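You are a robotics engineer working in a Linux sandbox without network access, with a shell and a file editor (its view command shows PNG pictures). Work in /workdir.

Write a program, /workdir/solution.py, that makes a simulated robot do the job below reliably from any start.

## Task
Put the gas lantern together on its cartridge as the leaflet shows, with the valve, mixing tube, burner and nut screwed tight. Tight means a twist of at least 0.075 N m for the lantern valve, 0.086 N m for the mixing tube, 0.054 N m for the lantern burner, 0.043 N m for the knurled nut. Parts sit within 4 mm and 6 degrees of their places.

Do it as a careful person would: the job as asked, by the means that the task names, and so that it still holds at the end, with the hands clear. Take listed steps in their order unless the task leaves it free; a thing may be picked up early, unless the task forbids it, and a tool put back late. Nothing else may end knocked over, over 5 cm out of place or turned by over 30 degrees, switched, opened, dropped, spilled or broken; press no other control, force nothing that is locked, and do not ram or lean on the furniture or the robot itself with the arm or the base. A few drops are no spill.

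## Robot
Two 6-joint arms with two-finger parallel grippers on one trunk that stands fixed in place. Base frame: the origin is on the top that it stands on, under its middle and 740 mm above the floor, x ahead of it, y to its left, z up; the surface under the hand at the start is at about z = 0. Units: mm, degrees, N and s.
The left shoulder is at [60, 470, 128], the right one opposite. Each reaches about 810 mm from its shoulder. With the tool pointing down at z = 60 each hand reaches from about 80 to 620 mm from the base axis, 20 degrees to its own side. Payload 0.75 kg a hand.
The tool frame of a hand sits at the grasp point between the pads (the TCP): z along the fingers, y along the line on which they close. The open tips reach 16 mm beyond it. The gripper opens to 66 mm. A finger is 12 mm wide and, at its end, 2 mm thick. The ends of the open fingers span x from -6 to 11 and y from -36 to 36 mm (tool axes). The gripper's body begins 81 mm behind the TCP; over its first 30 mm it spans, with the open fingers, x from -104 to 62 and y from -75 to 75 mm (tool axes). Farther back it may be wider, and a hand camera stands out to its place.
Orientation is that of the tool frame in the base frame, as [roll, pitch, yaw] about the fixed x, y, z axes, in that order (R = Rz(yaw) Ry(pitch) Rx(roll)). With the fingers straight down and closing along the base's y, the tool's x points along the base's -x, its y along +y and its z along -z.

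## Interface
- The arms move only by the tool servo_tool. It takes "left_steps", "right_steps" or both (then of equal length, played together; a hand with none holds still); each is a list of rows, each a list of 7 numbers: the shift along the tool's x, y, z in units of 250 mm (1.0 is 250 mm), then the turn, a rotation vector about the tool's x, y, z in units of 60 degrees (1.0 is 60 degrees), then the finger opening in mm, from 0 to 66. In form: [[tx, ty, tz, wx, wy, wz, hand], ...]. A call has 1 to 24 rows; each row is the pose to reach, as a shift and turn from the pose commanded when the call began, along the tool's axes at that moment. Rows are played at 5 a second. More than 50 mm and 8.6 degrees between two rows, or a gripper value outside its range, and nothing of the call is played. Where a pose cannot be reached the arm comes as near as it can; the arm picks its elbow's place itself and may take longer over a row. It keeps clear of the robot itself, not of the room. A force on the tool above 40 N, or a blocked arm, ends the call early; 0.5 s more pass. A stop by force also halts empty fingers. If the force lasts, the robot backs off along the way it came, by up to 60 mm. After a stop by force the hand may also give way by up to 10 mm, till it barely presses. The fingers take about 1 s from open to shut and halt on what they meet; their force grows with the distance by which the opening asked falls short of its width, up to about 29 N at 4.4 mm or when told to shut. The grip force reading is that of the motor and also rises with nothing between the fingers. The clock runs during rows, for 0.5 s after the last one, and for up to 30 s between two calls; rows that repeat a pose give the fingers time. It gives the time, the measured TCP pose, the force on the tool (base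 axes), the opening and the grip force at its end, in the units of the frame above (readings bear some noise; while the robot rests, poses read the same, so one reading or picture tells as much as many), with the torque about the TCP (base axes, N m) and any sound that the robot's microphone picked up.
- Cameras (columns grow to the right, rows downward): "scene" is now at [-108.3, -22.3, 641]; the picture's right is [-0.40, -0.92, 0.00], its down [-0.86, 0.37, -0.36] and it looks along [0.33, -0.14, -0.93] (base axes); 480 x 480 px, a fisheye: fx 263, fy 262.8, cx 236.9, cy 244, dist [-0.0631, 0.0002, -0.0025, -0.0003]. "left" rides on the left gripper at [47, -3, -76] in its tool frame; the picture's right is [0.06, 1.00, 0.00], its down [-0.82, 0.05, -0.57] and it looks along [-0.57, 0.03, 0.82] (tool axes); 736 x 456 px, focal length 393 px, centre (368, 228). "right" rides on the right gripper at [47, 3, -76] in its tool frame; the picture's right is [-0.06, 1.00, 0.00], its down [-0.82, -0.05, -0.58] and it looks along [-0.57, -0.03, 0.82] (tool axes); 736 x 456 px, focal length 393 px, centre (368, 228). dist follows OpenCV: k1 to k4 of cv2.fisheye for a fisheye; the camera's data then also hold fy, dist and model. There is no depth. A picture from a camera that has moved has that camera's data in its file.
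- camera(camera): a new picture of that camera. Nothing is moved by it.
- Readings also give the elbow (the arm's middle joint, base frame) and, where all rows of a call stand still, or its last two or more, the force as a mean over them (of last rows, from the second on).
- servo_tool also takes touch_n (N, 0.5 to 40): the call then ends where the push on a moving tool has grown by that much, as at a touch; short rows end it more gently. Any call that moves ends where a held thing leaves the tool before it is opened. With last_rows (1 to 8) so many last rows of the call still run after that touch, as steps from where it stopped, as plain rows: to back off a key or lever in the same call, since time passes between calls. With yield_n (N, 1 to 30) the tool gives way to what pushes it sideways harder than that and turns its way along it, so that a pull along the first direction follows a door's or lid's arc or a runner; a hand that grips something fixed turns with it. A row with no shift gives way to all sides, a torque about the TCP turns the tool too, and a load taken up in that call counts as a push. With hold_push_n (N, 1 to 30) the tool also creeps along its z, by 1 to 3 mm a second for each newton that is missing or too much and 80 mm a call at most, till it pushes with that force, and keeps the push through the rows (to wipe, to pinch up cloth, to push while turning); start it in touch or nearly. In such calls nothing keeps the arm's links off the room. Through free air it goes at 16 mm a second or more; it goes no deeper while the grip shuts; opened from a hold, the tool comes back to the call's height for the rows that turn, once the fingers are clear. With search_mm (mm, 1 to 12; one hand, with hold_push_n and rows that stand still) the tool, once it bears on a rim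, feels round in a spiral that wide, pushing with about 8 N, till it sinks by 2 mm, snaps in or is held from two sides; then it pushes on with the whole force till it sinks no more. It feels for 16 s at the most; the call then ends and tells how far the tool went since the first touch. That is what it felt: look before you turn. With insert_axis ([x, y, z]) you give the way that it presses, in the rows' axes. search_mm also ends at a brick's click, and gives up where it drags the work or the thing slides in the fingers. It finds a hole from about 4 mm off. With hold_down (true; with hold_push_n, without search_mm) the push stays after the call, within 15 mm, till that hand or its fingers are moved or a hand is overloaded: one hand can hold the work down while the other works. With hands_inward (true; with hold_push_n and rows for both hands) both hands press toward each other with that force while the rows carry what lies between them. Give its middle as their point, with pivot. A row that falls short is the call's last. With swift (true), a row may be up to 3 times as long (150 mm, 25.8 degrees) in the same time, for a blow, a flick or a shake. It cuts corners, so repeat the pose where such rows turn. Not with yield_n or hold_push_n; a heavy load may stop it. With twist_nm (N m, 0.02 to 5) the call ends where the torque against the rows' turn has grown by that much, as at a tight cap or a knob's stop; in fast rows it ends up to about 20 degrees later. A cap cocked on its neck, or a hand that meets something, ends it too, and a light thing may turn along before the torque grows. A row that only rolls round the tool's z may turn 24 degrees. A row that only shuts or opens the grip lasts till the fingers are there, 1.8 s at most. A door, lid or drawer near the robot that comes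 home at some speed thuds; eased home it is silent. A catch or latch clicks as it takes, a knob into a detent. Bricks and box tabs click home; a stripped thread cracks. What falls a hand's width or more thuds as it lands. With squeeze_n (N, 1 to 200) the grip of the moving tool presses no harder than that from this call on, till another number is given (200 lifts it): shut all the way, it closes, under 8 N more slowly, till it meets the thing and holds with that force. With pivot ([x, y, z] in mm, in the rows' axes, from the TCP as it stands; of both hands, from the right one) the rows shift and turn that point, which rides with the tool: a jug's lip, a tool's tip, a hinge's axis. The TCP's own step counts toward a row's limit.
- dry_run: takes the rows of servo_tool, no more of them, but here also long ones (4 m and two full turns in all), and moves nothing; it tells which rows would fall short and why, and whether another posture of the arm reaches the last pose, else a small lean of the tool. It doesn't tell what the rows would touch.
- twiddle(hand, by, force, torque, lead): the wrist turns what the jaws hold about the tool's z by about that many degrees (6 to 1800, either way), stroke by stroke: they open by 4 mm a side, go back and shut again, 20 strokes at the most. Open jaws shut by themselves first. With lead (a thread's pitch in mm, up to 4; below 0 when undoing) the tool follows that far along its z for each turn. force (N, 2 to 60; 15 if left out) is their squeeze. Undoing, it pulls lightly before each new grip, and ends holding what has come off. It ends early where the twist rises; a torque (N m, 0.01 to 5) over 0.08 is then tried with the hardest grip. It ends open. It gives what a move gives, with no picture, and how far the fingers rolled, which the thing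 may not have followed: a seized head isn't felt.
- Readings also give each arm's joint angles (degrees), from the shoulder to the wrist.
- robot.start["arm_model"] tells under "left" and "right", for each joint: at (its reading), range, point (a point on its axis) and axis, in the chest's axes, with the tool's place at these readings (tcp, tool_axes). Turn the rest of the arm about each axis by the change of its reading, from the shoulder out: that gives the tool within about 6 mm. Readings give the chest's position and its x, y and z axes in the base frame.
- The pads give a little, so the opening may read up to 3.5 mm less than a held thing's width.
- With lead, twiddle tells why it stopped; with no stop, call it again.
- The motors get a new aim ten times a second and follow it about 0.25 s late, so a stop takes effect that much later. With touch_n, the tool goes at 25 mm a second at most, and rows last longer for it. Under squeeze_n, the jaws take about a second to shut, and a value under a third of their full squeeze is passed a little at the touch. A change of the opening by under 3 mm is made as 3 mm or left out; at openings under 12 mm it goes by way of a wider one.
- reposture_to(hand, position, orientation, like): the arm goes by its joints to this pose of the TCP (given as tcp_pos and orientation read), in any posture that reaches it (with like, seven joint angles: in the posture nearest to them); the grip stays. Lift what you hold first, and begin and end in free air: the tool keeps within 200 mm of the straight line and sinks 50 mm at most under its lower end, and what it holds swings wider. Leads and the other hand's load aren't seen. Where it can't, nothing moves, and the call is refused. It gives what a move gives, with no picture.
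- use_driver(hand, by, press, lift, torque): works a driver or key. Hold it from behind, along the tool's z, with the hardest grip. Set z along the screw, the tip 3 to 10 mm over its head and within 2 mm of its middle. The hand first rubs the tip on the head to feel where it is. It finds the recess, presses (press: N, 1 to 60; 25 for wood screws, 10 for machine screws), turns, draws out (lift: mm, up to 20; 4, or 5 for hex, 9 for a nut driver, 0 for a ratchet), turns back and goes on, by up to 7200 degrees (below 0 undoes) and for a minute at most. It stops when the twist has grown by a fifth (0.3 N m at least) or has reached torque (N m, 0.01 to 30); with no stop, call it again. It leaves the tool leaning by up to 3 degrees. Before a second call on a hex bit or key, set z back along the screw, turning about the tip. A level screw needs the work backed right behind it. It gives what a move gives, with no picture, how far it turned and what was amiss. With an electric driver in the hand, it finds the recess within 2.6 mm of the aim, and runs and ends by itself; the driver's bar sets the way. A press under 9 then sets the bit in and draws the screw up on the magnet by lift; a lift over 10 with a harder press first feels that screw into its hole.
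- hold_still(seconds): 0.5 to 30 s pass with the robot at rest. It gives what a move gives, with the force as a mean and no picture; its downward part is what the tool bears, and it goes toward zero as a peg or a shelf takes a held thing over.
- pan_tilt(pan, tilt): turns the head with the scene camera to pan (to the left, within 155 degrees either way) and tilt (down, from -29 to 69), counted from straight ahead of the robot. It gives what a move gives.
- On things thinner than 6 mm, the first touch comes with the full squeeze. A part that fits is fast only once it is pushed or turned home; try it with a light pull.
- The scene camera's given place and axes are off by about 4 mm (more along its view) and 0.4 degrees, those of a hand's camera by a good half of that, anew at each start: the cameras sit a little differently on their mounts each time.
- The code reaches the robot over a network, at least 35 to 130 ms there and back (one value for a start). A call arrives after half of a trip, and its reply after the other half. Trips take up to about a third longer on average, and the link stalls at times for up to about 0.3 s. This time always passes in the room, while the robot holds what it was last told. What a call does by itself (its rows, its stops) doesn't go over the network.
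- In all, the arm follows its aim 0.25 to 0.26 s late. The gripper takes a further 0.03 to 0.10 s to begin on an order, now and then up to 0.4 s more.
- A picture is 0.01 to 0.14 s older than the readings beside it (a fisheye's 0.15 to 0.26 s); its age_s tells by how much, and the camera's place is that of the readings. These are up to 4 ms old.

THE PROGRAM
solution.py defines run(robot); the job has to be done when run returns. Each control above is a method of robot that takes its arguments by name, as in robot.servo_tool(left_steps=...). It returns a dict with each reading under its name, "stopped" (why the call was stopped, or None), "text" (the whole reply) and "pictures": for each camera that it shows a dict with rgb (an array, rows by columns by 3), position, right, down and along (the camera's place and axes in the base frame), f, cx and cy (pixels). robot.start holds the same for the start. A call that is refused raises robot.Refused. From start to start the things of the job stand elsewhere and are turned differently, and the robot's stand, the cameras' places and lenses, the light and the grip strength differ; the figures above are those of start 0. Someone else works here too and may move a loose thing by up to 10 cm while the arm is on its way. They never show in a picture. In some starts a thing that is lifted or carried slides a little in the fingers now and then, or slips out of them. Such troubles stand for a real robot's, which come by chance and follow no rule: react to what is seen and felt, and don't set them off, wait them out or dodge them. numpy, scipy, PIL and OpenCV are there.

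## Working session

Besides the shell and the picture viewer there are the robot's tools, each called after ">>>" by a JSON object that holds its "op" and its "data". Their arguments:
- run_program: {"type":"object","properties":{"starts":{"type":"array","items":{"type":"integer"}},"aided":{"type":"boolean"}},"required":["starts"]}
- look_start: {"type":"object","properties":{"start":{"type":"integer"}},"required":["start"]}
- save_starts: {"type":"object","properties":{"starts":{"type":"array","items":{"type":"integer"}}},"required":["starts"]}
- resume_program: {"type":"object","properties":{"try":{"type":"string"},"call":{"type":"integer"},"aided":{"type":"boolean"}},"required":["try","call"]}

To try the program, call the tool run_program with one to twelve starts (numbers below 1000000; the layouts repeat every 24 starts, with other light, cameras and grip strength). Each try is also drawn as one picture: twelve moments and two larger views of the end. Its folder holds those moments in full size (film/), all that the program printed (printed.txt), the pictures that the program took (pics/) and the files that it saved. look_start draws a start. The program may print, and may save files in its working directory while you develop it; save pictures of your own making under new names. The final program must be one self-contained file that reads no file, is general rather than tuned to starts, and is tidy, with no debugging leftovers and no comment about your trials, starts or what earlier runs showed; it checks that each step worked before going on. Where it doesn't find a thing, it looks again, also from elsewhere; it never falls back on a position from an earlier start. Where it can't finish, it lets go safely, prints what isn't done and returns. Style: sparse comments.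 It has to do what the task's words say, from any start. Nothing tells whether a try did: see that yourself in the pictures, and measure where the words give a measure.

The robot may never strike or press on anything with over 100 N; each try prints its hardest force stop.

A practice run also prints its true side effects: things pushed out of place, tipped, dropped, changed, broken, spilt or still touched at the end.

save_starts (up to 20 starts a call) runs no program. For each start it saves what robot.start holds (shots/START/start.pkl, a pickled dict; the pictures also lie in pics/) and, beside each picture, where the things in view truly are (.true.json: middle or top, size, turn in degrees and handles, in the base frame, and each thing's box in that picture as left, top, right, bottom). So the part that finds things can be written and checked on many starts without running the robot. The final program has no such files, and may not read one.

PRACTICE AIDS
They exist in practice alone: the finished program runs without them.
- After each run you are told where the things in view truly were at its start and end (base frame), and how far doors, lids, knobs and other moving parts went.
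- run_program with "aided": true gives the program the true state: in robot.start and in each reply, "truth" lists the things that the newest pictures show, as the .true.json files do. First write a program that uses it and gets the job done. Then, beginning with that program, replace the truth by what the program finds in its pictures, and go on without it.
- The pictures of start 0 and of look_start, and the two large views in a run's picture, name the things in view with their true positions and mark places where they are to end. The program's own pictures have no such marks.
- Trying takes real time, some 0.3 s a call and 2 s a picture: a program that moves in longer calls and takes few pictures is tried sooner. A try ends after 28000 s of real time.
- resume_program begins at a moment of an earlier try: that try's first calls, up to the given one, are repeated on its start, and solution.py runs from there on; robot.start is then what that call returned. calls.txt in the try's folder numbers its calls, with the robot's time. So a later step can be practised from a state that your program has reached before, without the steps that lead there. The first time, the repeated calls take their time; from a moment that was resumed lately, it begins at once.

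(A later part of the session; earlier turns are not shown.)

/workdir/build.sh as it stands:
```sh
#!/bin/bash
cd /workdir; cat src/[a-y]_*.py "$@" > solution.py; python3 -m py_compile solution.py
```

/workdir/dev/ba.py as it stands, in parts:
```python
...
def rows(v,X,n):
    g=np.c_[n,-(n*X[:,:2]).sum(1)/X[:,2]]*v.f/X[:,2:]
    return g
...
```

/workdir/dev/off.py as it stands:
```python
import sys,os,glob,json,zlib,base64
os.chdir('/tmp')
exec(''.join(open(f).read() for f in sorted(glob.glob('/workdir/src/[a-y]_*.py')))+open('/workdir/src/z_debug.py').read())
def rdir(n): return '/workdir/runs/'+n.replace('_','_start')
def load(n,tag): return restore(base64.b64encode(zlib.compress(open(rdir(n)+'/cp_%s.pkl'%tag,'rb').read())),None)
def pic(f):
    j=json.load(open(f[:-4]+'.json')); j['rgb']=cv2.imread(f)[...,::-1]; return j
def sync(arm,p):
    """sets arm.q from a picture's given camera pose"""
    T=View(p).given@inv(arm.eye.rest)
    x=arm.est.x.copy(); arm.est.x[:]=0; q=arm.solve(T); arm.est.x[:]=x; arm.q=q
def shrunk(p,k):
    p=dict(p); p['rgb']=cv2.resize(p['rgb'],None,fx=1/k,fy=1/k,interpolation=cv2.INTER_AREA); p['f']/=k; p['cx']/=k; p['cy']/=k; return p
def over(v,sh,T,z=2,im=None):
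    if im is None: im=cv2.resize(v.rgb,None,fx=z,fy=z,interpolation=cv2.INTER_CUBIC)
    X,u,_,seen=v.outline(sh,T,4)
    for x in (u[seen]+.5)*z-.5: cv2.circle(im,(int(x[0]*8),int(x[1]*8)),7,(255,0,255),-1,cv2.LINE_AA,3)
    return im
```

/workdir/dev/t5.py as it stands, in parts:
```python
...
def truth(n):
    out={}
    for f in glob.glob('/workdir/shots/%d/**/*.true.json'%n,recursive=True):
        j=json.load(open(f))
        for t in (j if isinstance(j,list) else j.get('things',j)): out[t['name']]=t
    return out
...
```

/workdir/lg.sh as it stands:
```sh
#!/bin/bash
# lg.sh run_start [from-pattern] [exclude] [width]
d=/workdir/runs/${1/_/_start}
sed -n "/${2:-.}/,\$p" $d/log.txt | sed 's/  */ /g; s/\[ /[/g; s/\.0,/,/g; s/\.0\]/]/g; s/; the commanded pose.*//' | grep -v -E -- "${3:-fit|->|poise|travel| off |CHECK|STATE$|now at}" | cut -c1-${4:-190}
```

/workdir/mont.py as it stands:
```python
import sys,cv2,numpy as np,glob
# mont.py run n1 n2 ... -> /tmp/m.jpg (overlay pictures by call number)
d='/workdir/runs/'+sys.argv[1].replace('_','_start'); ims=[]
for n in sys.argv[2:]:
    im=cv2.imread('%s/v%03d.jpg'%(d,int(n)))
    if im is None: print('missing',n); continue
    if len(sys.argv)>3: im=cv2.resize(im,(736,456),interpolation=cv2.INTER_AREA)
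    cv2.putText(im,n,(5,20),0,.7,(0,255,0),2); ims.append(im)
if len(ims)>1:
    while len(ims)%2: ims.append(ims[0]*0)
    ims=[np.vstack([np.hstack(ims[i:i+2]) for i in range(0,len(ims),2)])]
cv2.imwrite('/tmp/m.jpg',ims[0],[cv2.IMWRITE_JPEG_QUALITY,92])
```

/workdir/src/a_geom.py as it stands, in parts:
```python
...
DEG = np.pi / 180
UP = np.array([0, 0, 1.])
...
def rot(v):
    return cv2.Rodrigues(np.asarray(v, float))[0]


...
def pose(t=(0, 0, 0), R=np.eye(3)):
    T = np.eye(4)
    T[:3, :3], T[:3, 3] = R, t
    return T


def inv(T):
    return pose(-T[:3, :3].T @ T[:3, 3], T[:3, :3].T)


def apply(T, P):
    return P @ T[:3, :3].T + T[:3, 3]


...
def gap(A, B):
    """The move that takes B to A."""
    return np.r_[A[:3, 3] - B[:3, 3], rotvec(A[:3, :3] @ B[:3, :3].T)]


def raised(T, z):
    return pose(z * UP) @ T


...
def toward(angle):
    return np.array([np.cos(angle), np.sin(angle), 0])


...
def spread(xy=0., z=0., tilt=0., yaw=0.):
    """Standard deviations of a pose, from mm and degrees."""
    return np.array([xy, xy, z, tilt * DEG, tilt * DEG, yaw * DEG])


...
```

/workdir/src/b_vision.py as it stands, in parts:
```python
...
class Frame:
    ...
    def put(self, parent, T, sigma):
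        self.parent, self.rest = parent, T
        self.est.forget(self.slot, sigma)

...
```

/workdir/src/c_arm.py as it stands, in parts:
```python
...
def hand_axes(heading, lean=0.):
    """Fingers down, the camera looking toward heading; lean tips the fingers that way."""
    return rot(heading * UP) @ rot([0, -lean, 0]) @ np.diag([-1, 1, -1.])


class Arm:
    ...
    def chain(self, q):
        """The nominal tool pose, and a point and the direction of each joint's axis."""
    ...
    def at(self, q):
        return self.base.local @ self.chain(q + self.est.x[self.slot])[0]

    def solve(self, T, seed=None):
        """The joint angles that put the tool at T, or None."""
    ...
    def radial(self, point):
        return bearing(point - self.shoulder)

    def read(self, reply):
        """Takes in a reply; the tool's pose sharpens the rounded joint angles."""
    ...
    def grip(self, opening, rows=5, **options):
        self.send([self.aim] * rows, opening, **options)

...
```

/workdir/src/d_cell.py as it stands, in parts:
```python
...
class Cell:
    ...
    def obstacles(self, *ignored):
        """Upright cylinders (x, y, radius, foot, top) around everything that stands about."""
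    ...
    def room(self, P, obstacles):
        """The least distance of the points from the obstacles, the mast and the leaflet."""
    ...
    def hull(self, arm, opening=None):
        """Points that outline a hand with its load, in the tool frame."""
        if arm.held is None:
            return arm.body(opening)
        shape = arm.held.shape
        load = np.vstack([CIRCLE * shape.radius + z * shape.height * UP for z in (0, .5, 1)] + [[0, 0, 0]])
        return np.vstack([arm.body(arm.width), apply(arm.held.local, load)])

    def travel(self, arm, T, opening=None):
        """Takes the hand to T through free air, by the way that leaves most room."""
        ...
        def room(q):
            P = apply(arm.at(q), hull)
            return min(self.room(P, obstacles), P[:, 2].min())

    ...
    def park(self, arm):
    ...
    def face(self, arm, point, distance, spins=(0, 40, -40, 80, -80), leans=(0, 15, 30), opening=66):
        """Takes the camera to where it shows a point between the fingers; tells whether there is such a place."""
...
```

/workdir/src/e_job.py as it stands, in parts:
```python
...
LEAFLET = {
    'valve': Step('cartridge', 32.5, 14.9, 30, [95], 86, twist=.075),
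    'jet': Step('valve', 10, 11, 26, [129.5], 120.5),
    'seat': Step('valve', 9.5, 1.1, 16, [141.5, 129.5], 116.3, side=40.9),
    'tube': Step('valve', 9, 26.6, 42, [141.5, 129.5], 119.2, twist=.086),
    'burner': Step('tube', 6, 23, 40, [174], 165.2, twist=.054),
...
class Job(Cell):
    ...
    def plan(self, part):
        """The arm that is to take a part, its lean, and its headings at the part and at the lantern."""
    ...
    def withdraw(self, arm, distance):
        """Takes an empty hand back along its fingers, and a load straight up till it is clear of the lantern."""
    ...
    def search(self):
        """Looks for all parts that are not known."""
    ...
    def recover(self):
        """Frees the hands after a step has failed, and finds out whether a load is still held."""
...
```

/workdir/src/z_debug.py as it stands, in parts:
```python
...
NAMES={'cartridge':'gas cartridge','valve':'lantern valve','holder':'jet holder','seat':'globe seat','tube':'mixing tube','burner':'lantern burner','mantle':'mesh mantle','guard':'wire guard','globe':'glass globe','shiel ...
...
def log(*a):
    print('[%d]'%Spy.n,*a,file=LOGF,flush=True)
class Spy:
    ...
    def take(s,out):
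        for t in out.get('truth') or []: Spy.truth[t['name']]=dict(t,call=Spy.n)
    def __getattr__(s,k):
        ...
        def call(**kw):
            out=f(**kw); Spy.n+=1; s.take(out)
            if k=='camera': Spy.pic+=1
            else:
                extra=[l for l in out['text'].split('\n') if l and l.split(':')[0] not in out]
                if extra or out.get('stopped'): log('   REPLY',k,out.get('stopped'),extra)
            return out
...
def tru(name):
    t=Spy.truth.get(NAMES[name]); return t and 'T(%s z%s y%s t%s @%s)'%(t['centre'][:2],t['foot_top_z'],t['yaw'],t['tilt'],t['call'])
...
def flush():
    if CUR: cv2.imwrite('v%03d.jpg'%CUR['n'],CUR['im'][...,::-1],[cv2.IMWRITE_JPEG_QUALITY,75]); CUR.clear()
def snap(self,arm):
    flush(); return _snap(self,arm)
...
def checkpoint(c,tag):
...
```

```bash
cd /workdir; ./lg.sh 023_12 'plan hood' 'poise|travel' | cut -c1-190 | head -70; ./lg.sh 023_12 'CHECKPOINT globe_held' 'poise|travel' | head -12
```

```text
[707] plan hood 32.7 right [15. 227.2 76.56]
[710] fit hood score 0.69 n 350 share 0.72 d 170 (0.1s)
[710] -> hood True surprise 3.2 moved [-0.06 -0.43 0.23] [-0.04 0.09 0.02]
[712] fit hood score 0.71 n 446 share 0.71 d 131 (0.1s)
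[712] -> hood True surprise 7.5 moved [-0.08 -0.39 0.28] [-0.02 0.06 0. ]
[718] closed [0.25 0.01 0.15] width 34.9
[720] fit hood score 0.73 n 380 share 0.53 d 112 (0.1s)
[720] -> hood True surprise 0.0 moved [-0.17 -0.1 0.06] [-0.1 0.05 0. ]
[720] held True [5.71 -0.05 32.09] [-14.57 0.16] width 34.9 T([51, -315] z[33, 59] y-69.0 t0 @720)
[720] CHECKPOINT hood_held
[720] vantage 0.83 [-116.89 7.02 0. ]
[723] fit hood score 0.69 n 380 share 0.53 d 112 (0.2s)
[723] -> hood True surprise 0.0 moved [0.01 -0. -0.04] [-0.04 -0.01 0. ]
[723] fit shield score 0.54 n 238 share 0.90 d 205 (0.1s)
[723] fit shield score 0.53 n 238 share 0.90 d 205 (0.1s)
[723] -> shield True surprise 1.6 moved [0.12 0.07 0.28] [-0. 0.01 0.01]
[723] fit burner score 0.44 n 88 share 1.00 d 246 (0.1s)
[723] fit burner score 0.45 n 87 share 1.00 d 246 (0.0s)
[723] fit tube score 0.36 n 44 share 0.75 d 284 (0.0s)
[723] fit tube score 0.35 n 45 share 0.74 d 283 (0.0s)
[723] vantage True True foot [-118.22 6.83 270.05] lag1 -0.1 q6 12.7 Mz -0.01 w 34.9 in [5.72 -0.07 32.13] [-14.61 0.18] T([55, 6] z[270, 296] y140.0 t1 @723)
[726] fit hood score 0.74 n 380 share 0.53 d 112 (0.2s)
[726] -> hood True surprise 0.0 moved [0. 0.01 -0.03] [-0.02 -0.01 -0. ]
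[728] gate foot [0.5 2.96 251.63] lag1 -0.2 q6 -2.2 Mz -0.01 w 34.9
[729] fit hood score 0.74 n 380 share 0.53 d 112 (0.2s)
[729] -> hood True surprise 0.0 moved [0. 0.01 -0.01] [-0. -0.01 -0. ]
[732] rests foot [0.14 0.67 224.02] lag1 -0.1 q6 -2.3 Mz 0.03 w 34.9
[736] fit burner score 0.64 n 48 share 1.00 d 193 (0.1s)
[736] fit burner score 0.64 n 48 share 1.00 d 193 (0.0s)
[736] -> burner True surprise 0.2 moved [0.23 0.2 0.02] [-0. -0. -0.]
[736] fit hood score 0.64 n 415 share 0.71 d 141 (0.1s)
[736] -> hood True surprise 0.5 moved [0.21 -0.06 -0.16] [0.19 -0.05 -0. ]
[736] inspect [0.15 -0.04 -2.13] [-0.05 -0.19] T([174, -2] z[224, 249] y140.0 t0 @736) T([182, -2] z[0, 95] y-92.0 t0 @736)
[736] CHECKPOINT hood
[736] plan nut 26.3 right [45. 93.13 76.55]
[739] fit nut score 0.52 n 99 share 0.80 d 150 (0.1s)
[739] fit nut score 0.52 n 99 share 0.80 d 150 (0.0s)
[739] -> nut True surprise 2.3 moved [0.08 0.09 0.19] [0.01 0.01 -0.01]
[741] fit nut score 0.52 n 167 share 1.00 d 112 (0.1s)
[741] fit nut score 0.50 n 162 share 1.00 d 112 (0.0s)
[741] -> nut True surprise 9.8 moved [0.2 0.15 0.38] [0.02 0.02 -0.03]
[749] closed [0.16 0.05 -0.38] width 25.1
[751] fit nut score 0.58 n 112 share 0.63 d 98 (0.1s)
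[751] fit nut score 0.58 n 111 share 0.63 d 98 (0.0s)
[751] -> nut True surprise 0.7 moved [0.11 -0.44 0.43] [-1.07 -0.13 0. ]
[751] held True [8.65 -0.08 18.66] [-46.1 0.12] width 25.1 T([38, -65] z[1, 21] y-91.0 t0 @751)
[751] CHECKPOINT nut_held
[751] vantage 0.73 [63.87 -127.83 0. ]
[753] fit nut score 0.58 n 111 share 0.63 d 98 (0.1s)
[753] fit nut score 0.58 n 111 share 0.63 d 98 (0.0s)
[753] -> nut True surprise 0.1 moved [0.01 -0.04 0. ] [-0.13 -0.02 0. ]
[753] fit cartridge score 0.43 n 93 share 0.16 d 213 (0.1s)
[753] fit cartridge score 0.45 n 102 share 0.17 d 201 (0.1s)
[753] vantage True False foot [-134.47 -65.55 0.84] lag1 0.2 q6 -4.8 Mz 0.0 w 25.1 in [8.67 -0.09 18.63] [-46.23 0.14] T([38, -66] z[0, 21] y-91.0 t0 @753)
[753] TROUBLE nut the lantern is not where it was < assemble mount lower w [65.8, 25.1]
[754] truth T([38, -66] z[1, 21] y-91.0 t0 @754) T([182, -2] z[0, 95] y-92.0 t0 @754)
[760] fit cartridge score 0.59 n 550 share 1.00 d 277 (0.2s)
[760] -> cartridge True surprise 1.0 moved [0.09 -0.38 0.05] [0.06 -0.03 0. ]
[760] STATE
[760] vantage 0.73 [63.87 -127.83 0. ]
[765] fit nut score 0.24 n 106 share 0.60 d 97 (0.1s)
[765] fit nut score 0.26 n 112 share 0.60 d 90 (0.0s)
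[765] fit cartridge score 0.49 n 110 share 0.20 d 225 (0.1s)
[765] fit cartridge score 0.49 n 110 share 0.20 d 225 (0.1s)
[765] -> cartridge True surprise 2.0 moved [-0.21 -0.46 -0.4 ] [-0.08 0. 0.02]
[765] vantage False True foot [-161.24 -45.28 48.13] lag1 -28.0 q6 159.1 Mz -0.07 w 24.5 in [8.67 -0.09 18.62] [-46.22 0.14] T([15, -47] z[47, 76] y-113.0 t17 @765)
[765] TROUBLE nut it is not seen in the hand < assemble mount lower w [65.8, 24.5]
[766] truth T([15, -47] z[47, 76] y-113.0 t17 @766) T([182, -2] z[0, 95] y-92.0 t0 @766)
[767] vantage 0.73 [63.87 -127.83 0. ]
[770] fit nut score 0.35 n 102 share 0.56 d 95 (0.1s)
[615] CHECKPOINT globe_held
[615] vantage 0.90 [-23.48 -97.1 0. ]
[617] fit globe score 0.42 n 383 share 0.54 d 156 (0.3s)
[617] fit globe score 0.44 n 383 share 0.54 d 156 (0.1s)
[617] -> globe True surprise 3.8 moved [0.02 -0.8 0.07] [-0.29 0.02 -0.02]
[617] fit mantle score 0.45 n 93 share 1.00 d 287 (0.0s)
[617] fit mantle score 0.45 n 93 share 1.00 d 287 (0.0s)
[617] fit burner score 0.45 n 86 share 0.90 d 301 (0.0s)
[617] fit burner score 0.46 n 86 share 0.90 d 301 (0.0s)
[617] vantage True False foot [-21.48 -97.62 272.39] lag1 -0.0 q6 -2.2 Mz 0.01 w 59.2 in [44.24 0.04 83.77] [-30.75 0.06] T([151, -99] z[272, 373] y-64.0 t0 @617)
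[617] TROUBLE globe the lantern is not where it was < assemble mount lower w [16.2, 59.2]
[618] truth T([151, -99] z[273, 373] y-64.0 t0 @618) T([182, -3] z[0, 95] y-93.0 t0 @618)
```

```bash
cd /workdir; ./lg.sh 023_2 'CHECKPOINT globe_held' 'poise|travel' | cut -c1-170 | head -24; python3 mont.py 023_2 556 558 561 628
```

```text
[556] CHECKPOINT globe_held
[556] vantage 0.90 [-22.2 -97.4 0. ]
[558] fit globe score 0.40 n 414 share 0.64 d 167 (0.2s)
[558] fit globe score 0.66 n 385 share 0.59 d 153 (0.1s)
[558] -> globe False surprise 3794.0 moved [0. 0. 0.] [0. 0. 0.]
[558] -> globe True surprise 17.1 moved [0.36 -28.84 -1.21] [-24.6 0.68 2.23]
[558] fit mantle score 0.52 n 89 share 1.00 d 295 (0.0s)
[558] fit mantle score 0.51 n 89 share 1.00 d 295 (0.0s)
[558] -> mantle True surprise 0.8 moved [0.07 -0.29 -0.13] [0.01 0.01 0.02]
[558] fit burner score 0.51 n 95 share 1.00 d 310 (0.0s)
[558] fit burner score 0.51 n 95 share 1.00 d 310 (0.0s)
[558] -> burner True surprise 0.6 moved [-0.02 -0.11 -0.09] [0.02 0.02 0.02]
[558] fit seat score 0.34 n 86 share 0.24 d 350 (0.1s)
[558] fit seat score 0.36 n 86 share 0.24 d 350 (0.1s)
[558] vantage True True foot [-19.78 -125.32 269.84] lag1 0.1 q6 2.4 Mz -0.02 w 59.1 in [67.08 -6.02 69.98] [-55. 5.01] T([161, -47] z[270, 372] y-32.0 t1 @558)
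[562] fit globe score 0.24 n 237 share 0.47 d 148 (0.2s)
[562] fit globe score 0.20 n 505 share 0.79 d 154 (0.1s)
[562] -> globe False surprise 63.5 moved [0. 0. 0.] [0. 0. 0.]
[562] fit burner score 0.53 n 52 share 0.32 d 180 (0.1s)
[562] fit burner score 0.41 n 61 share 0.56 d 190 (0.1s)
[562] -> burner True surprise 4.7 moved [0.35 -0.19 -0.26] [0.05 0. 0.06]
[567] gate foot [0.8 0.64 198.97] lag1 1.5 q6 -1.4 Mz 0.02 w 58.4
[569] fit globe score 0.24 n 227 share 0.48 d 153 (0.2s)
[569] fit globe score 0.26 n 233 share 0.45 d 146 (0.1s)
missing 561[ WARN:0@0.020] global loadsave.cpp:275 findDecoder imread_('/workdir/runs/023_start2/v561.jpg'): can't open/read file: check file path/integrity
```

View /tmp/m.jpg

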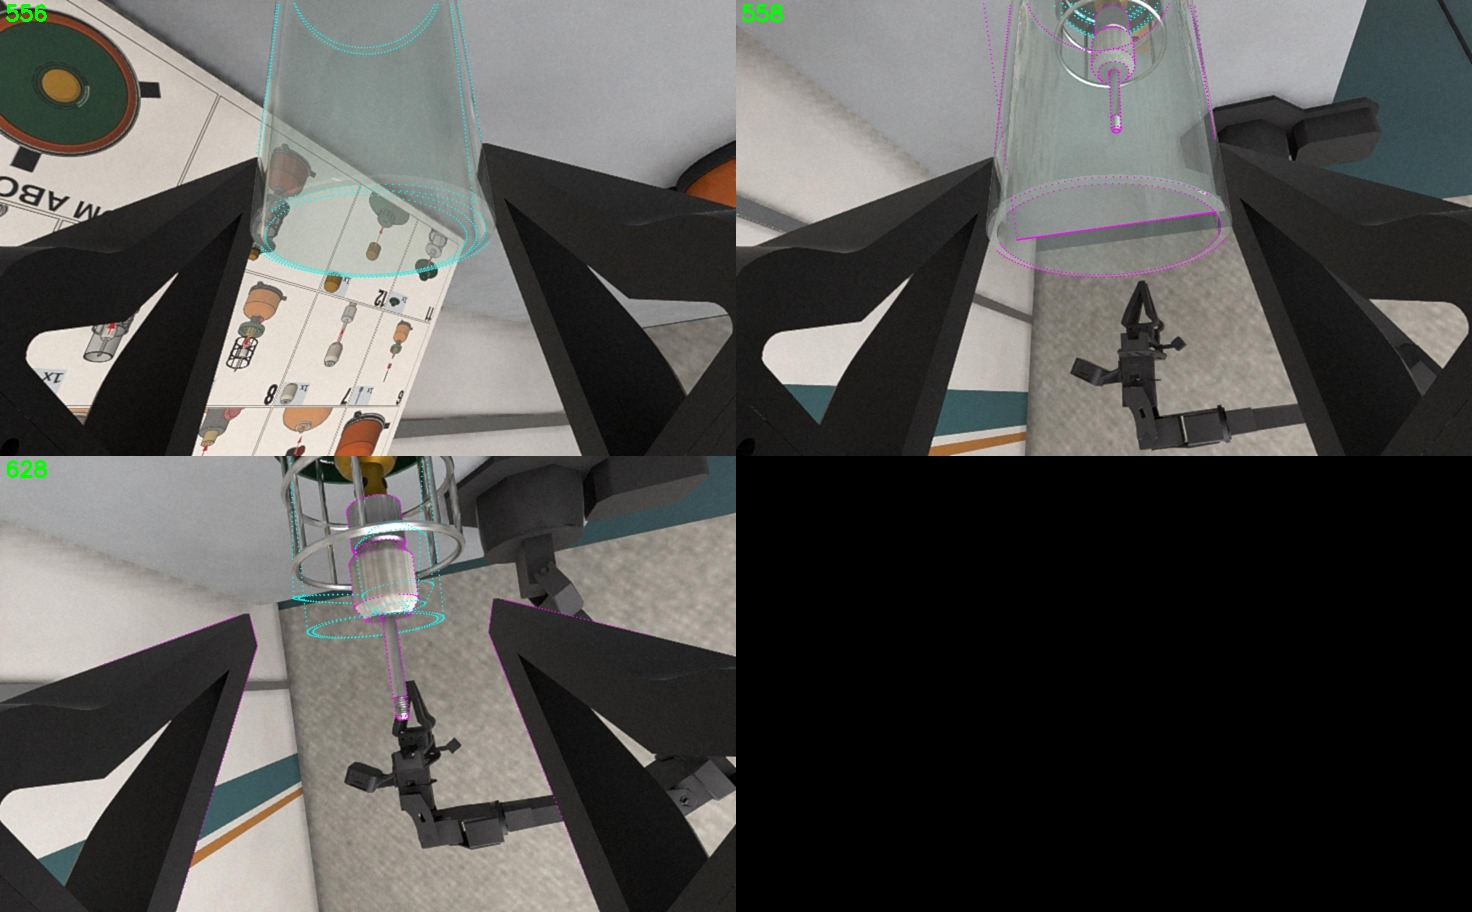

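```bash
cd /workdir; sed -n '742,778p' runs/023_start12/calls.txt | tr '\n' ';'; ./lg.sh 023_12 'plan nut' 'fit|->' | head -24; cat > /tmp/a.py <<'E'
exec(open('/workdir/dev/off.py').read())
c=load('023_12','nut_held'); a=c.arms[1]
print(np.degrees(a.low),np.degrees(a.high)); print('q',np.degrees(a.q),'aim',np.degrees(a.aim)); print(a.chain(a.q)[1]); print(a.at(a.q))
print(a.reply['text'])
T=a.at(a.q); 
for z in (0,12,24,35): print(np.degrees(a.solve(raised(T,z),a.q)))
a=c.arms[0]
for z in (120,170,260):
  for L in (45,55,60,65,75,90):
    q=a.solve(pose([170,0,z],hand_axes(a.radial(np.array([170,0,0])),L*DEG))); print(z,L,q is not None and np.degrees(q))
E
python3 /tmp/a.py; python3 mont.py 023_12 751 753 765 770
```

```text
742 1455.1 s servo_tool;743 1457.9 s servo_tool;744 1460.3 s servo_tool;745 1462.6 s servo_tool;746 1465.0 s servo_tool;747 1466.6 s servo_tool;748 1467.6 s servo_tool;749 1469.8 s servo_tool;750 1470.8 s servo_tool;751 1470.8 s camera;752 1472.6 s servo_tool;753 1472.6 s camera;754 1473.1 s camera;755 1473.9 s servo_tool;756 1475.2 s servo_tool;757 1478.3 s servo_tool;758 1478.4 s camera;759 1483.5 s servo_tool;760 1483.6 s camera;761 1488.7 s servo_tool;762 1490.0 s servo_tool;763 1490.9 s servo_tool;764 1491.9 s servo_tool;765 1492.0 s camera;766 1492.5 s camera;767 1493.3 s servo_tool;768 1499.5 s servo_tool;769 1504.9 s servo_tool;770 1505.0 s camera;771 1505.5 s camera;772 1507.0 s servo_tool;773 1508.8 s servo_tool;774 1508.9 s camera;775 1509.5 s camera;776 1510.9 s servo_tool;777 1514.9 s servo_tool;778 1515.0 s camera;[736] plan nut 26.3 right [45. 93.13 76.55]
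[736] travel spare -2 via 2
[743] poise [-0.45 -2.12 -1.65] [-0.04 0.04 -0.26 0.41 -0.1 -0.5 ]
[744] poise [0.57 -0.75 -0.54] [-0.17 0.04 -0.14 -2.05 0.08 1.76]
[745] poise [-0.27 0.59 0.62] [0.02 0.08 -0.02 0.47 0.27 -0.53]
[746] poise [0.08 0.12 0.03] [0.01 0.06 0.05 -0.04 -0.09 0.26]
[749] closed [0.16 0.05 -0.38] width 25.1
[751] held True [8.65 -0.08 18.66] [-46.1 0.12] width 25.1 T([38, -65] z[1, 21] y-91.0 t0 @751)
[751] CHECKPOINT nut_held
[751] vantage 0.73 [63.87 -127.83 0. ]
[751] travel spare -3 via 1
[753] vantage True False foot [-134.47 -65.55 0.84] lag1 0.2 q6 -4.8 Mz 0.0 w 25.1 in [8.67 -0.09 18.63] [-46.23 0.14] T([38, -66] z[0, 21] y-91.0 t0 @753)
[753] TROUBLE nut the lantern is not where it was < assemble mount lower w [65.8, 25.1]
[754] truth T([38, -66] z[1, 21] y-91.0 t0 @754) T([182, -2] z[0, 95] y-92.0 t0 @754)
[755] travel spare -6 via 2
[758] travel spare 5 via 0
[760] STATE
[760] vantage 0.73 [63.87 -127.83 0. ]
[760] travel spare 9 via 0
[761] travel spare 6 via 1
[765] vantage False True foot [-161.24 -45.28 48.13] lag1 -28.0 q6 159.1 Mz -0.07 w 24.5 in [8.67 -0.09 18.62] [-46.22 0.14] T([15, -47] z[47, 76] y-113.0 t17 @765)
[765] TROUBLE nut it is not seen in the hand < assemble mount lower w [65.8, 24.5]
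[766] truth T([15, -47] z[47, 76] y-113.0 t17 @766) T([182, -2] z[0, 95] y-92.0 t0 @766)
[767] vantage 0.73 [63.87 -127.83 0. ]
[-172. -101.   22. -172. -102. -172.] [172.  67. 175. 172. 123. 172.]
q [ 95.15   8.05 139.94  -1.09 -14.01  -4.59] aim [ 95.     6.83 139.39  -0.96 -13.95  -4.71]
[[  59.9  -470.2    80.2 ]
 [  59.9  -470.2   128.2 ]
 [  50.81 -369.56  416.95]
 [  41.25 -264.1   247.33]
 [  36.53 -211.29  162.48]
 [  29.32 -136.32   89.74]]
[[  0.04  -1.    -0.04  38.49]
 [ -0.7   -0.05   0.71 -71.21]
 [ -0.71  -0.    -0.7   20.45]
 [  0.     0.     0.     1.  ]]
time_s: 1470.8
left_tcp_pos: [252.0, 464.5, 253.0]
left_orientation: [-178.3, 0.5, -179.5]
left_ft_force: [0.3, 0.4, -0.1]
left_wrist_torque: [0.0, 0.0, -0.02]
left_gripper_width: 65.8
left_gripper_force: 0.0
left_joint angles: [-0.1, -31.8, 0.0, 114.5, 1.7, 96.8, 0.6]
left_elbow: [-46.9, 470.1, 414.1]
right_tcp_pos: [22.8, -68.1, 23.7]
right_orientation: [-174.5, 45.8, -76.8]
right_ft_force: [-0.8, 2.1, -2.0]
right_wrist_torque: [-0.16, -0.02, -0.01]
right_gripper_width: 25.1
right_gripper_force: 27.1
right_joint angles: [95.2, 8.0, 0.0, 140.0, -1.1, -14.0, -4.6]
right_elbow: [51.0, -369.7, 417.2]
right hand out of reach, approached as far as the arm can: row 2 (row 2: the arm would meet the robot's body; short by 12.0 mm and 0.0 degrees)
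right joints allow a turn about the tool's z of: [0.0, -20.0]
chest position: [-0.1, -0.2, 128.2]
chest axes: [[1.0, 0.0, 0.0], [0.0, 1.0, 0.0], [0.0, 0.0, 1.0]]
head pan, tilt: [-21.7, 68.8]
[ 95.15   8.05 139.94  -1.09 -14.01  -4.59]
[ 95.13   5.64 139.57  -0.36 -11.23  -5.36]
[ 95.11   3.32 139.09   0.88  -8.44  -6.64]
[ 95.09   1.28 138.55   3.17  -5.88  -8.96]
120 45 [ 75.47   5.27 116.44   6.49  13.85  -5.06]
120 55 [ 75.39   4.66 123.49 -22.36  -2.92  23.79]
120 60 [ 75.37   5.11 126.51  -5.73 -11.2    7.16]
120 65 [ 75.35   6.11 129.16  -2.93 -19.82   4.36]
120 75 [ 75.33   9.74 133.17  -1.17 -37.43   2.59]
120 90 False
170 45 [ 75.42   0.92 111.33   4.49  23.28  -2.99]
170 55 [ 75.35  -0.79 119.07  13.04   7.37 -11.52]
170 60 [ 75.31  -0.94 122.5  -42.85  -1.65  44.37]
170 65 [ 75.3   -0.59 125.6   -7.42  -9.61   8.96]
170 75 [ 75.27   1.74 130.63  -2.12 -26.9    3.67]
170 90 False
260 45 [75.33 -3.09 98.37  3.34 40.25 -1.68]
260 55 [ 75.26  -6.55 107.4    4.91  24.7   -3.21]
260 60 [ 75.23  -7.69 111.5    6.85  16.76  -5.13]
260 65 [ 75.2   -8.39 115.31  12.59   8.74 -10.84]
260 75 [ 75.17  -8.36 121.95  -9.86  -8.25  11.64]
260 90 False
```

View /tmp/m.jpg

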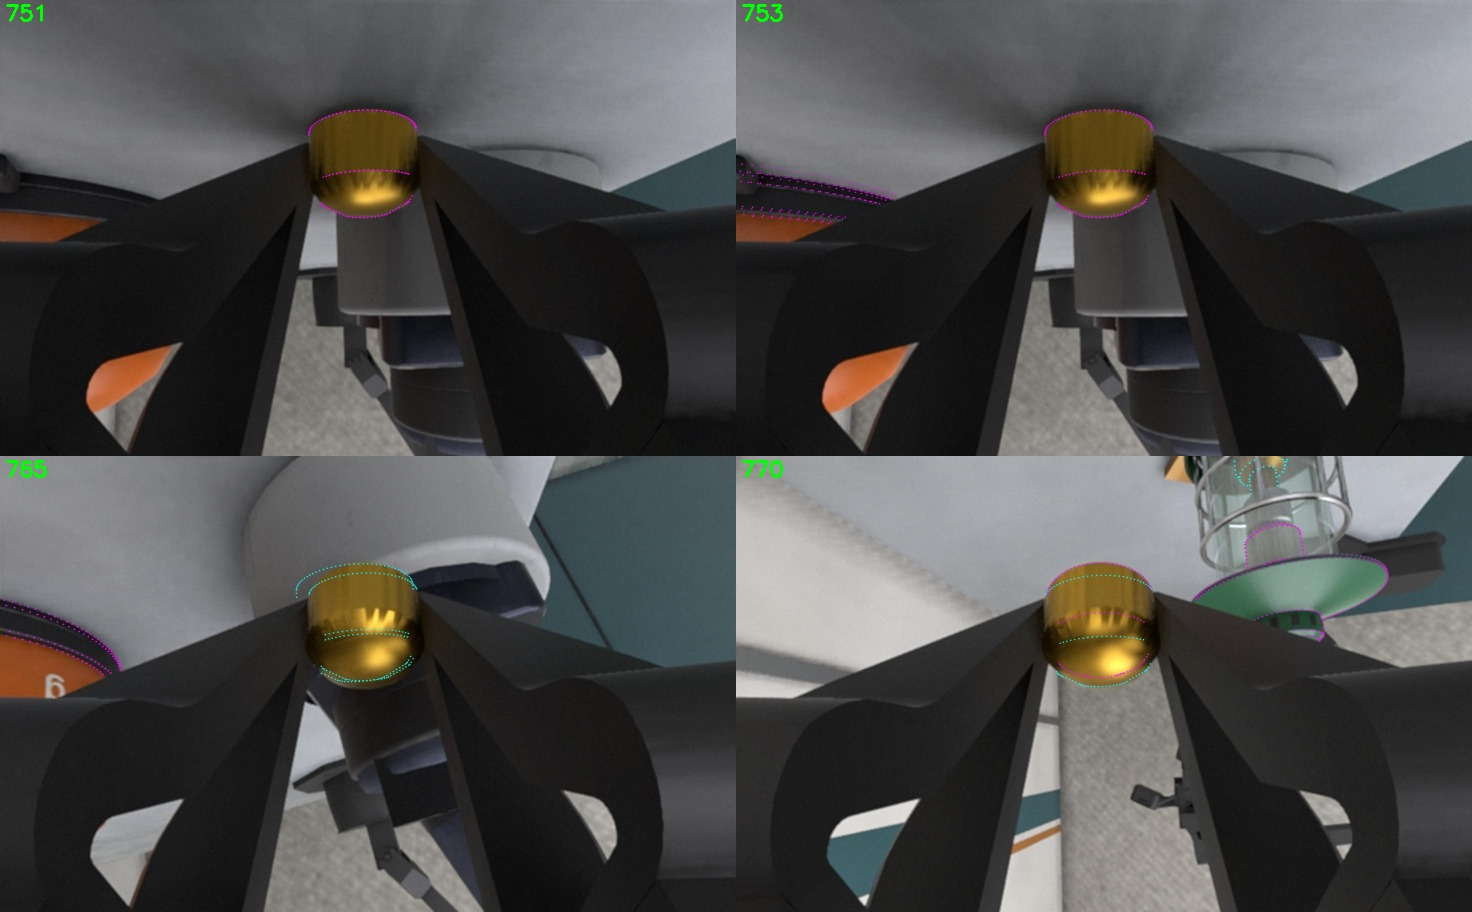

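```bash
cd /workdir; cat dev/x7.py; head -c 1500 runs/020*/log.txt; python3 - <<'E'
import pickle
s=pickle.load(open('/workdir/shots/0/start.pkl','rb'))
for k,v in s['arm_model']['right'].items(): print(k,v)
print([k for k in s])
E
```

```text
def run(robot):
    robot=Spy(robot); c=Job(robot); arm=c.arms[0]
    for a in c.arms: c.park(a)
    # picture of the mast from the side
    c.travel(arm,pose([60,230,200],hand_axes(-100*DEG,40*DEG))); robot.camera(camera='left')
    c.travel(arm,pose([200,100,230],hand_axes(-150*DEG,40*DEG))); robot.camera(camera='left')
    c.travel(arm,pose([20,200,150],hand_axes(-90*DEG,0)))
    back=inv(arm.chain(arm.aim)[0]); first=True
    for ang in (95,60):
      for hd in (-90,-45,0,45,90,135):
        rows=[]; ds=list(range(190,60,-6))
        for d in ds:
            T=pose(d*toward(ang*DEG)+48*UP,hand_axes(hd*DEG)); g=gap(back@T,np.eye(4))
            rows.append([*(g[:3]/250).tolist(),*(g[3:]/(60*DEG)).tolist(),30])
        try: r=robot.r.dry_run(left_steps=rows)
        except robot.Refused as e: log('refused',e); continue
        rooms=[round(c.room(apply(pose(d*toward(ang*DEG)+48*UP,hand_axes(hd*DEG)),arm.body(30)),[])) for d in ds]
        log(ang,hd,r['text'][:420]); log('    ',list(zip(range(1,24),ds,rooms))[8::2])
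[0]    travel spare 86 via 0
[1]    travel spare 86 via 0
[2]    travel spare 40 via 0
[4]    travel spare 47 via 0
[6]    travel spare 21 via 0
[7] 95 -90 left hand would fall short: row 11, 12, 13, 14, 15, 16, 17, 18, 19, 20, 21, 22 (row 11: the arm would meet the robot's body; short by 5.0 mm and 0.0 degrees; no clear posture reaches the last pose from here; it does with the tool turned by [0.0, 15.0, 0.0] degrees about the base axes)
[7]      [(9, 142, -4), (11, 130, -16), (13, 118, -28), (15, 106, -39), (17, 94, -32), (19, 82, -32), (21, 70, -34)]
[7] 95 -45 left hand would fall short: row 20, 21, 22 (row 20: the arm would meet the robot's body; short by 4.0 mm and 0.0 degrees; no clear posture reaches the last pose from here; it does with the tool turned by [-21.0, 21.0, 0.0] degrees about the base axes)
[7]      [(9, 142, 21), (11, 130, 9), (13, 118, -3), (15, 106, -15), (17, 94, -26), (19, 82, -38), (21, 70, -33)]
[7] 95 0 left hand would fall short: row 18, 19, 20, 21, 22 (row 18: the arm would meet the robot's body; short by 8.0 mm and 0.0 degrees; no clear posture reaches the last pose from here)
[7]      [(9, 142, 24), (11, 130, 13), (13, 118, 1), (15, 106, -11), (17, 94, -23), (19, 82, -35), (21, 70, -37)]
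[7] 95 45 left hand would fall short: row 19, 20, 21, 22 (row 19: the arm would meet the robot's body; short by 9.0 mm and 0.0 degrees; no clear posture reaches the last pose from here)
[7]      [(9, 142, 32), (11, 130, 20), (13, 118, 8), (15, 106, -4), (17, 94at [50.74, 10.88, 0.0, 73.35, -0.04, 96.51, 50.69]
range [[-175.0, 175.0], [-104.0, 70.0], [0.0, 0.0], [2.0, 178.0], [-175.0, 175.0], [-105.0, 126.0], [-175.0, 175.0]]
point [[60.0, -470.0, -48.0], [60.0, -470.0, 0.0], [60.0, -470.0, 0.0], [132.9, -380.9, 283.4], [258.8, -226.8, 303.5], [321.7, -149.8, 313.5], [320.9, -150.9, 208.8]]
axis [[0.0, 0.0, 1.0], [-0.7743, 0.6329, 0.0], [0.0, 0.0, 0.0], [-0.7743, 0.6329, 0.0], [0.6296, 0.7704, 0.1005], [-0.7742, 0.6329, -0.0006], [-0.0077, -0.0104, -0.9999]]
slides [False, False, False, False, False, False, False]
tcp [320.3, -151.8, 113.8]
tool_axes [[-1.0, 0.0001, 0.0069], [0.0, 0.9999, -0.0104], [-0.0069, -0.0104, -0.9999]]
['stopped', 'text', 'time_s', 'left_tcp_pos', 'left_orientation', 'left_ft_force', 'left_wrist_torque', 'left_gripper_width', 'left_gripper_force', 'left_joint angles', 'left_elbow', 'right_tcp_pos', 'right_orientation', 'right_ft_force', 'right_wrist_torque', 'right_gripper_width', 'right_gripper_force', 'right_joint angles', 'right_elbow', 'chest position', 'chest axes', 'head pan, tilt', 'pictures', 'arm_model']
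```

```bash
cd /workdir; python3 - <<'E'
p='src/z_debug.py'; s=open(p).read()
s=s.replace("if l and l.split(':')[0] not in out]","if l and (l.split(':')[0] not in out or 'reach' in l or 'sound' in l.split(':')[0])]")
s=s.replace("log('   REPLY',k,out.get('stopped'),extra)","log('   REPLY',k,(out.get('stopped') or '')[:90],[e[:200] for e in extra])")
open(p,'w').write(s)
E
cat > dev/x8.py <<'E'
def probe(c,arm,Ts,tag):
    back=inv(arm.chain(arm.aim)[0]); rows=[]
    for T in Ts:
        g=gap(back@T,np.eye(4)); rows.append([*(g[:3]/250).tolist(),*(g[3:]/(60*DEG)).tolist(),arm.opening])
    try: t=c.robot.r.dry_run(**{arm.side+'_steps':rows})['text']
    except c.robot.Refused as e: log(tag,'refused',e); return None
    import re
    m=re.search(r'\(row (\d+): ([^;]*);',t)
    return (int(m[1])-1,m[2]) if m else (None,t[:60])
def mast(c,arm,zs,angs):
    for ang in angs:
        out=[]
        for z in zs:
            ds=np.arange(120,28,-4); R=hand_axes(90*DEG+(ang+90)*DEG*.5,45*DEG)
            Ts=[pose(d*toward(ang*DEG)+z*UP-16*R[:,2],R) for d in ds]
            r=probe(c,arm,Ts,'m')
            out.append('z%d:%s'%(z,r and (ds[r[0]] if r[0] is not None else None))+('' if r and 'body' in r[1] else '?'))
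        log('MAST',ang,'held' if arm.held else '',*out)
def topple(c,name):
    part=c.parts[name]; arm,lean,here,there=c.plan(part); c.take(arm,part,here,lean)
    if name=='nut':
        T=arm.at(arm.q); c.travel(arm,pose([60,-150,130],hand_axes(90*DEG,45*DEG))); mast(c,arm,(5,15,30,45,60,80,100,130),(-60,)); c.travel(arm,T)
    turn=(-70 if lean>=29*DEG else 55)*DEG
    for shift in ([0,0,0],[30,0,0],[0,30,0],[0,-30,0],[-30,0,0]) if name!='jet' else ([50,-30,0],[-50,-30,0],[0,-55,0]):
        T=arm.at(arm.q); mid=part.middle
        S=pose(mid+shift)@pose(R=rot(-turn*toward(here+np.pi/2)))@pose(-mid)@T
        S=raised(S,10-apply(S,c.hull(arm))[:,2].min())
        if arm.solve(S) is not None and c.room(apply(S,c.hull(arm)),c.obstacles())>3: break
    else:
        log('no room to topple',name); S=raised(T,20)
    c.travel(arm,S); arm.held=None; arm.grip(LEAFLET[name].opening); c.withdraw(arm,70); c.park(arm)
    c.robot.camera(camera='scene'); t=Spy.truth[NAMES[name]]; log('TOPPLED',name,tru(name))
    part.put(None,pose(np.array(t['centre'])*[1,1,0]),spread()); part.found=True
def run(robot):
    robot=Spy(robot)
    try:
        c=Job(robot); c.search(); arm=c.arms[1]
        c.travel(arm,pose([60,-150,130],hand_axes(90*DEG,45*DEG)),25)
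        mast(c,arm,(5,15,30,45,60,80,100,130,170,220,280),(-20,-60,-90))
        for y,z,lean in ((100,50,0),(200,30,0),(150,30,30),(100,150,0)):
            xs=np.arange(170,-60,-10); Ts=[pose([x,y,z],hand_axes(arm.radial(np.array([x,y,0])),lean*DEG)) for x in xs]
            r=probe(c,arm,[pose([170,-50,200],hand_axes(76*DEG))]+Ts,'f'); log('FORE',y,z,lean,r,r and r[0] and xs[r[0]-1])
        names=['nut','jet','valve','tube','mantle','burner','guard','globe']
        for name in names:
            try: topple(c,name)
            except Trouble as e:
                log('TROUBLE',name,e); c.recover()
        for name in names:
            part=c.parts[name]
            arm=min(c.arms,key=lambda a:np.linalg.norm(a.shoulder-part.foot))
            if c.face(arm,part.foot+15*UP,225): c.snap(arm); log('PIC',name,arm.side,tru(name)); checkpoint(c,'pic_'+name)
        for a in c.arms: c.park(a)
        robot.camera(camera='scene'); checkpoint(c,'lying')
    finally: flush()
E
./build.sh src/z_debug.py dev/x8.py
```

```text
(no output)
```

>>> {"op": "run_program", "data": {"starts": [3,7], "aided": true}}

```text
start 3: the program ran to its end; ended at 466 s after 239 calls; force stops 0; side effects: none; picture: runs/024_start3/film.png
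truly, at the start (base frame, mm): globe seat middle [43.0, 201.0, 8.0], turned -80.0 degrees; mesh mantle middle [269.0, 276.0, 15.0], turned -106.0 degrees; wire guard middle [345.0, -49.0, 36.0], turned -95.0 degrees; glass globe middle [268.0, -275.0, 50.0], turned -97.0 degrees; heat shield middle [118.0, -129.0, 7.0], turned -81.0 degrees; lantern hood middle [126.0, -314.0, 13.0], turned -120.0 degrees; lantern valve middle [54.0, 93.0, 22.0], turned -69.0 degrees; mixing tube middle [326.0, 98.0, 28.0], turned -62.0 degrees; lantern burner middle [368.0, 217.0, 47.0], turned -88.0 degrees; knurled nut middle [22.0, -94.0, 10.0], turned -126.0 degrees; lantern leaflet middle [442.0, -330.0, 133.0], turned -90.0 degrees; gas cartridge middle [178.0, 0.0, 48.0], turned -90.0 degrees; jet holder middle [140.0, 128.0, 6.0], turned -124.0 degrees
truly, at the end (base frame, mm): globe seat middle [43.0, 201.0, 8.0], turned -80.0 degrees; mesh mantle middle [257.0, 315.0, 14.0], turned -154.0 degrees; wire guard middle [367.0, 0.0, 36.0], turned -101.0 degrees; glass globe middle [240.0, -250.0, 30.0], turned -46.0 degrees; heat shield middle [118.0, -129.0, 7.0], turned -81.0 degrees; lantern hood middle [126.0, -314.0, 13.0], turned -120.0 degrees; lantern valve middle [70.0, 106.0, 14.0], turned -171.0 degrees; mixing tube middle [305.0, 137.0, 14.0], turned -141.0 degrees; lantern burner middle [386.0, 240.0, 8.0], turned -162.0 degrees; knurled nut middle [19.0, -92.0, 10.0], turned -127.0 degrees; lantern leaflet middle [442.0, -330.0, 133.0], turned -90.0 degrees; jet holder middle [140.0, 129.0, 6.0], turned -124.0 degrees

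start 7: the program ran to its end; ended at 442 s after 242 calls; force stops 0; side effects: none; picture: runs/024_start7/film.png
truly, at the start (base frame, mm): globe seat middle [58.0, 208.0, 8.0], turned -83.0 degrees; mesh mantle middle [247.0, 329.0, 15.0], turned -110.0 degrees; wire guard middle [231.0, -132.0, 36.0], turned -89.0 degrees; glass globe middle [229.0, -270.0, 50.0], turned -100.0 degrees; heat shield middle [97.0, -104.0, 7.0], turned -84.0 degrees; lantern hood middle [23.0, -223.0, 13.0], turned -101.0 degrees; lantern valve middle [-10.0, 100.0, 22.0], turned -97.0 degrees; mixing tube middle [227.0, 185.0, 28.0], turned -79.0 degrees; lantern burner middle [379.0, 211.0, 47.0], turned -108.0 degrees; knurled nut middle [30.0, -130.0, 10.0], turned -104.0 degrees; lantern leaflet middle [424.0, -235.0, 133.0], turned -90.0 degrees; jet holder middle [158.0, 261.0, 6.0], turned -90.0 degrees; gas cartridge middle [178.0, 50.0, 48.0], turned -90.0 degrees
truly, at the end (base frame, mm):
```

```bash
cd /workdir; for r in 024_3 024_7; do ./lg.sh $r . 'fit|->|poise|travel| off |CHECK|STATE$|closed|plan' 220; done
```

```text
[37] MAST -20 z5:52 z15:52 z30:60 z45:60 z60:36 z80:36 z100:32 z130:None? z170:None? z220:None? z280:None?
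[37] MAST -60 z5:44 z15:48 z30:56 z45:52 z60:32 z80:32 z100:None? z130:None? z170:None? z220:None? z280:None?
[37] MAST -90 z5:40 z15:44 z30:52 z45:48 z60:None? z80:None? z100:None? z130:None? z170:None? z220:None? z280:None?
[37] FORE 100 50 0 (18, "the arm would meet the robot's body") 0
[37] FORE 200 30 0 (1, 'the arm is stretched') 170
[37] FORE 150 30 30 (17, "the arm would meet the robot's body") 10
[37] FORE 100 150 0 (1, 'the arm is stretched') 170
[52] held True [0.4 -0.01 18.63] [0.24 0.02] width 25.1 T([22, -93] z[34, 54] y-126.0 t0 @52)
[52] TROUBLE nut out of reach
[67] held False [-0.89 0. 25.5 ] [0.1 0.07] width 11.3 T([140, 130] z[37, 58] y-124.0 t0 @67)
[67] TROUBLE jet it is not seen in the hand
[79] held True [-0.7 0.1 48.69] [-0.27 -0.17] width 15.1 T([54, 97] z[31, 75] y-69.0 t1 @79)
[86] TOPPLED valve T([70, 106] z[-6, 35] y-171.0 t90 @86)
[99] held True [0.04 0.04 25.17] [0.05 -0.11] width 26.9 T([325, 99] z[33, 88] y-62.0 t0 @99)
[106] TOPPLED tube T([305, 137] z[-6, 34] y-141.0 t90 @106)
[120] held True [0.12 -0.03 26.29] [-0.16 0.25] width 27.6 T([268, 278] z[33, 63] y-106.0 t0 @120)
[127] TOPPLED mantle T([257, 315] z[-4, 31] y-154.0 t90 @127)
[130] GONE tube
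[140] held True [-0.71 0.04 22.33] [0.53 -0.07] width 23.1 T([366, 218] z[33, 127] y-88.0 t0 @140)
[146] TOPPLED burner T([386, 240] z[-11, 28] y-162.0 t97 @146)
[161] held True [51.78 -36.93 57.32] [-44.67 0.81] width 3.1 T([341, -42] z[32, 105] y-102.0 t1 @161)
[161] no room to topple guard
[166] TOPPLED guard T([367, 0] z[0, 72] y-101.0 t0 @166)
[179] held True [60.29 1.08 73.64] [-45.11 -0.36] width 59.2 T([266, -277] z[28, 129] y-97.0 t1 @179)
[184] TOPPLED globe T([240, -250] z[-3, 63] y-46.0 t90 @184)
[186] PIC nut left T([19, -92] z[0, 20] y-127.0 t0 @186)
[189] PIC valve left T([70, 106] z[-6, 35] y-171.0 t90 @189)
[191] PIC tube left T([305, 137] z[-6, 34] y-141.0 t90 @191)
[193] PIC mantle left T([257, 315] z[-4, 31] y-154.0 t90 @193)
[195] PIC burner left T([386, 240] z[-11, 28] y-162.0 t97 @195)
[197] PIC guard left T([367, 0] z[0, 72] y-101.0 t0 @197)
[200] PIC globe right T([240, -250] z[-3, 63] y-46.0 t90 @200)
[39] MAST -20 z5:48 z15:52 z30:60 z45:60 z60:36 z80:36 z100:32 z130:None? z170:None? z220:None? z280:None?
[39] MAST -60 z5:40 z15:44 z30:52 z45:52 z60:None? z80:None? z100:None? z130:None? z170:None? z220:None? z280:None?
[39] MAST -90 z5:36 z15:40 z30:48 z45:48 z60:None? z80:None? z100:None? z130:None? z170:None? z220:None? z280:None?
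[39] FORE 100 50 0 (18, "the arm would meet the robot's body") 0
[39] FORE 200 30 0 (1, 'the arm is stretched') 170
[39] FORE 150 30 30 (17, "the arm would meet the robot's body") 10
[39] FORE 100 150 0 (1, 'the arm is stretched') 170
[55] held True [7.26 -0.03 21.06] [-30.07 0.15] width 25.1 T([30, -129] z[38, 59] y-104.0 t0 @55)
[55] TROUBLE nut out of reach
[69] held False [4.38 0. 26.4 ] [-15.13 -0.06] width 11.1 T([158, 261] z[4, 25] y-90.0 t0 @32)
[69] TROUBLE jet it is not seen in the hand
[78] REPLY servo_tool ["right hand out of reach, approached as far as the arm can: row 1 (row 1: the arm would meet the robot's body; short by 17.0 mm and 2.0 degrees)"]
[79] REPLY servo_tool ["right hand out of reach, approached as far as the arm can: row 1 (row 1: the arm would meet the robot's body; short by 12.0 mm and 1.0 degrees)"]
[80] REPLY servo_tool ["right hand out of reach, approached as far as the arm can: row 1 (row 1: the arm would meet the robot's body; short by 26.0 mm and 1.0 degrees)"]
[81] REPLY servo_tool ["right hand out of reach, approached as far as the arm can: row 1 (row 1: the arm would meet the robot's body; short by 27.0 mm and 1.0 degrees)"]
[82] REPLY servo_tool ["right hand out of reach, approached as far as the arm can: row 1 (row 1: the arm would meet the robot's body; short by 27.0 mm and 1.0 degrees)"]
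[83] REPLY servo_tool ["right hand out of reach, approached as far as the arm can: row 1 (row 1: the arm would meet the robot's body; short by 11.0 mm and 1.0 degrees)"]
[87] TROUBLE valve the fingers did not get hold of it
[104] held True [0.25 -0.12 25.43] [0.17 -0.03] width 26.7 T([227, 185] z[0, 55] y-79.0 t0 @56)
[104] no room to topple tube
[109] TOPPLED tube T([227, 185] z[0, 55] y-79.0 t0 @56)
[123] held True [-0.11 -0.05 25.07] [-0.36 0.25] width 27.0 T([247, 329] z[0, 30] y-110.0 t0 @56)
[123] no room to topple mantle
[128] TOPPLED mantle T([247, 329] z[0, 30] y-110.0 t0 @56)
[142] held True [-0.4 -0.02 22.9 ] [0.36 -0.07] width 23.2 T([379, 211] z[0, 94] y-108.0 t0 @56)
[149] TOPPLED burner T([379, 211] z[0, 94] y-108.0 t0 @56)
[164] held True [52.37 -35.64 59.19] [-44.97 -0.3 ] width 3.0 T([231, -132] z[0, 72] y-89.0 t0 @56)
[164] no room to topple guard
[169] TOPPLED guard T([231, -132] z[0, 72] y-89.0 t0 @56)
[181] REPLY servo_tool stopped in row 5 (right hand): the held thing left the tool
[181] TROUBLE globe stopped in row 5 (right hand): the held thing left the tool
[187] PIC nut left T([30, -130] z[54, 74] y-104.0 t1 @56)
[190] PIC valve left T([-10, 100] z[0, 44] y-97.0 t0 @56)
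[192] PIC tube left T([227, 185] z[0, 55] y-79.0 t0 @56)
[194] PIC mantle left T([247, 329] z[0, 30] y-110.0 t0 @56)
[196] PIC burner left T([379, 211] z[0, 94] y-108.0 t0 @56)
[199] PIC guard right T([231, -132] z[0, 72] y-89.0 t0 @56)
[203] PIC globe left T([229, -270] z[0, 100] y-100.0 t0 @56)
```

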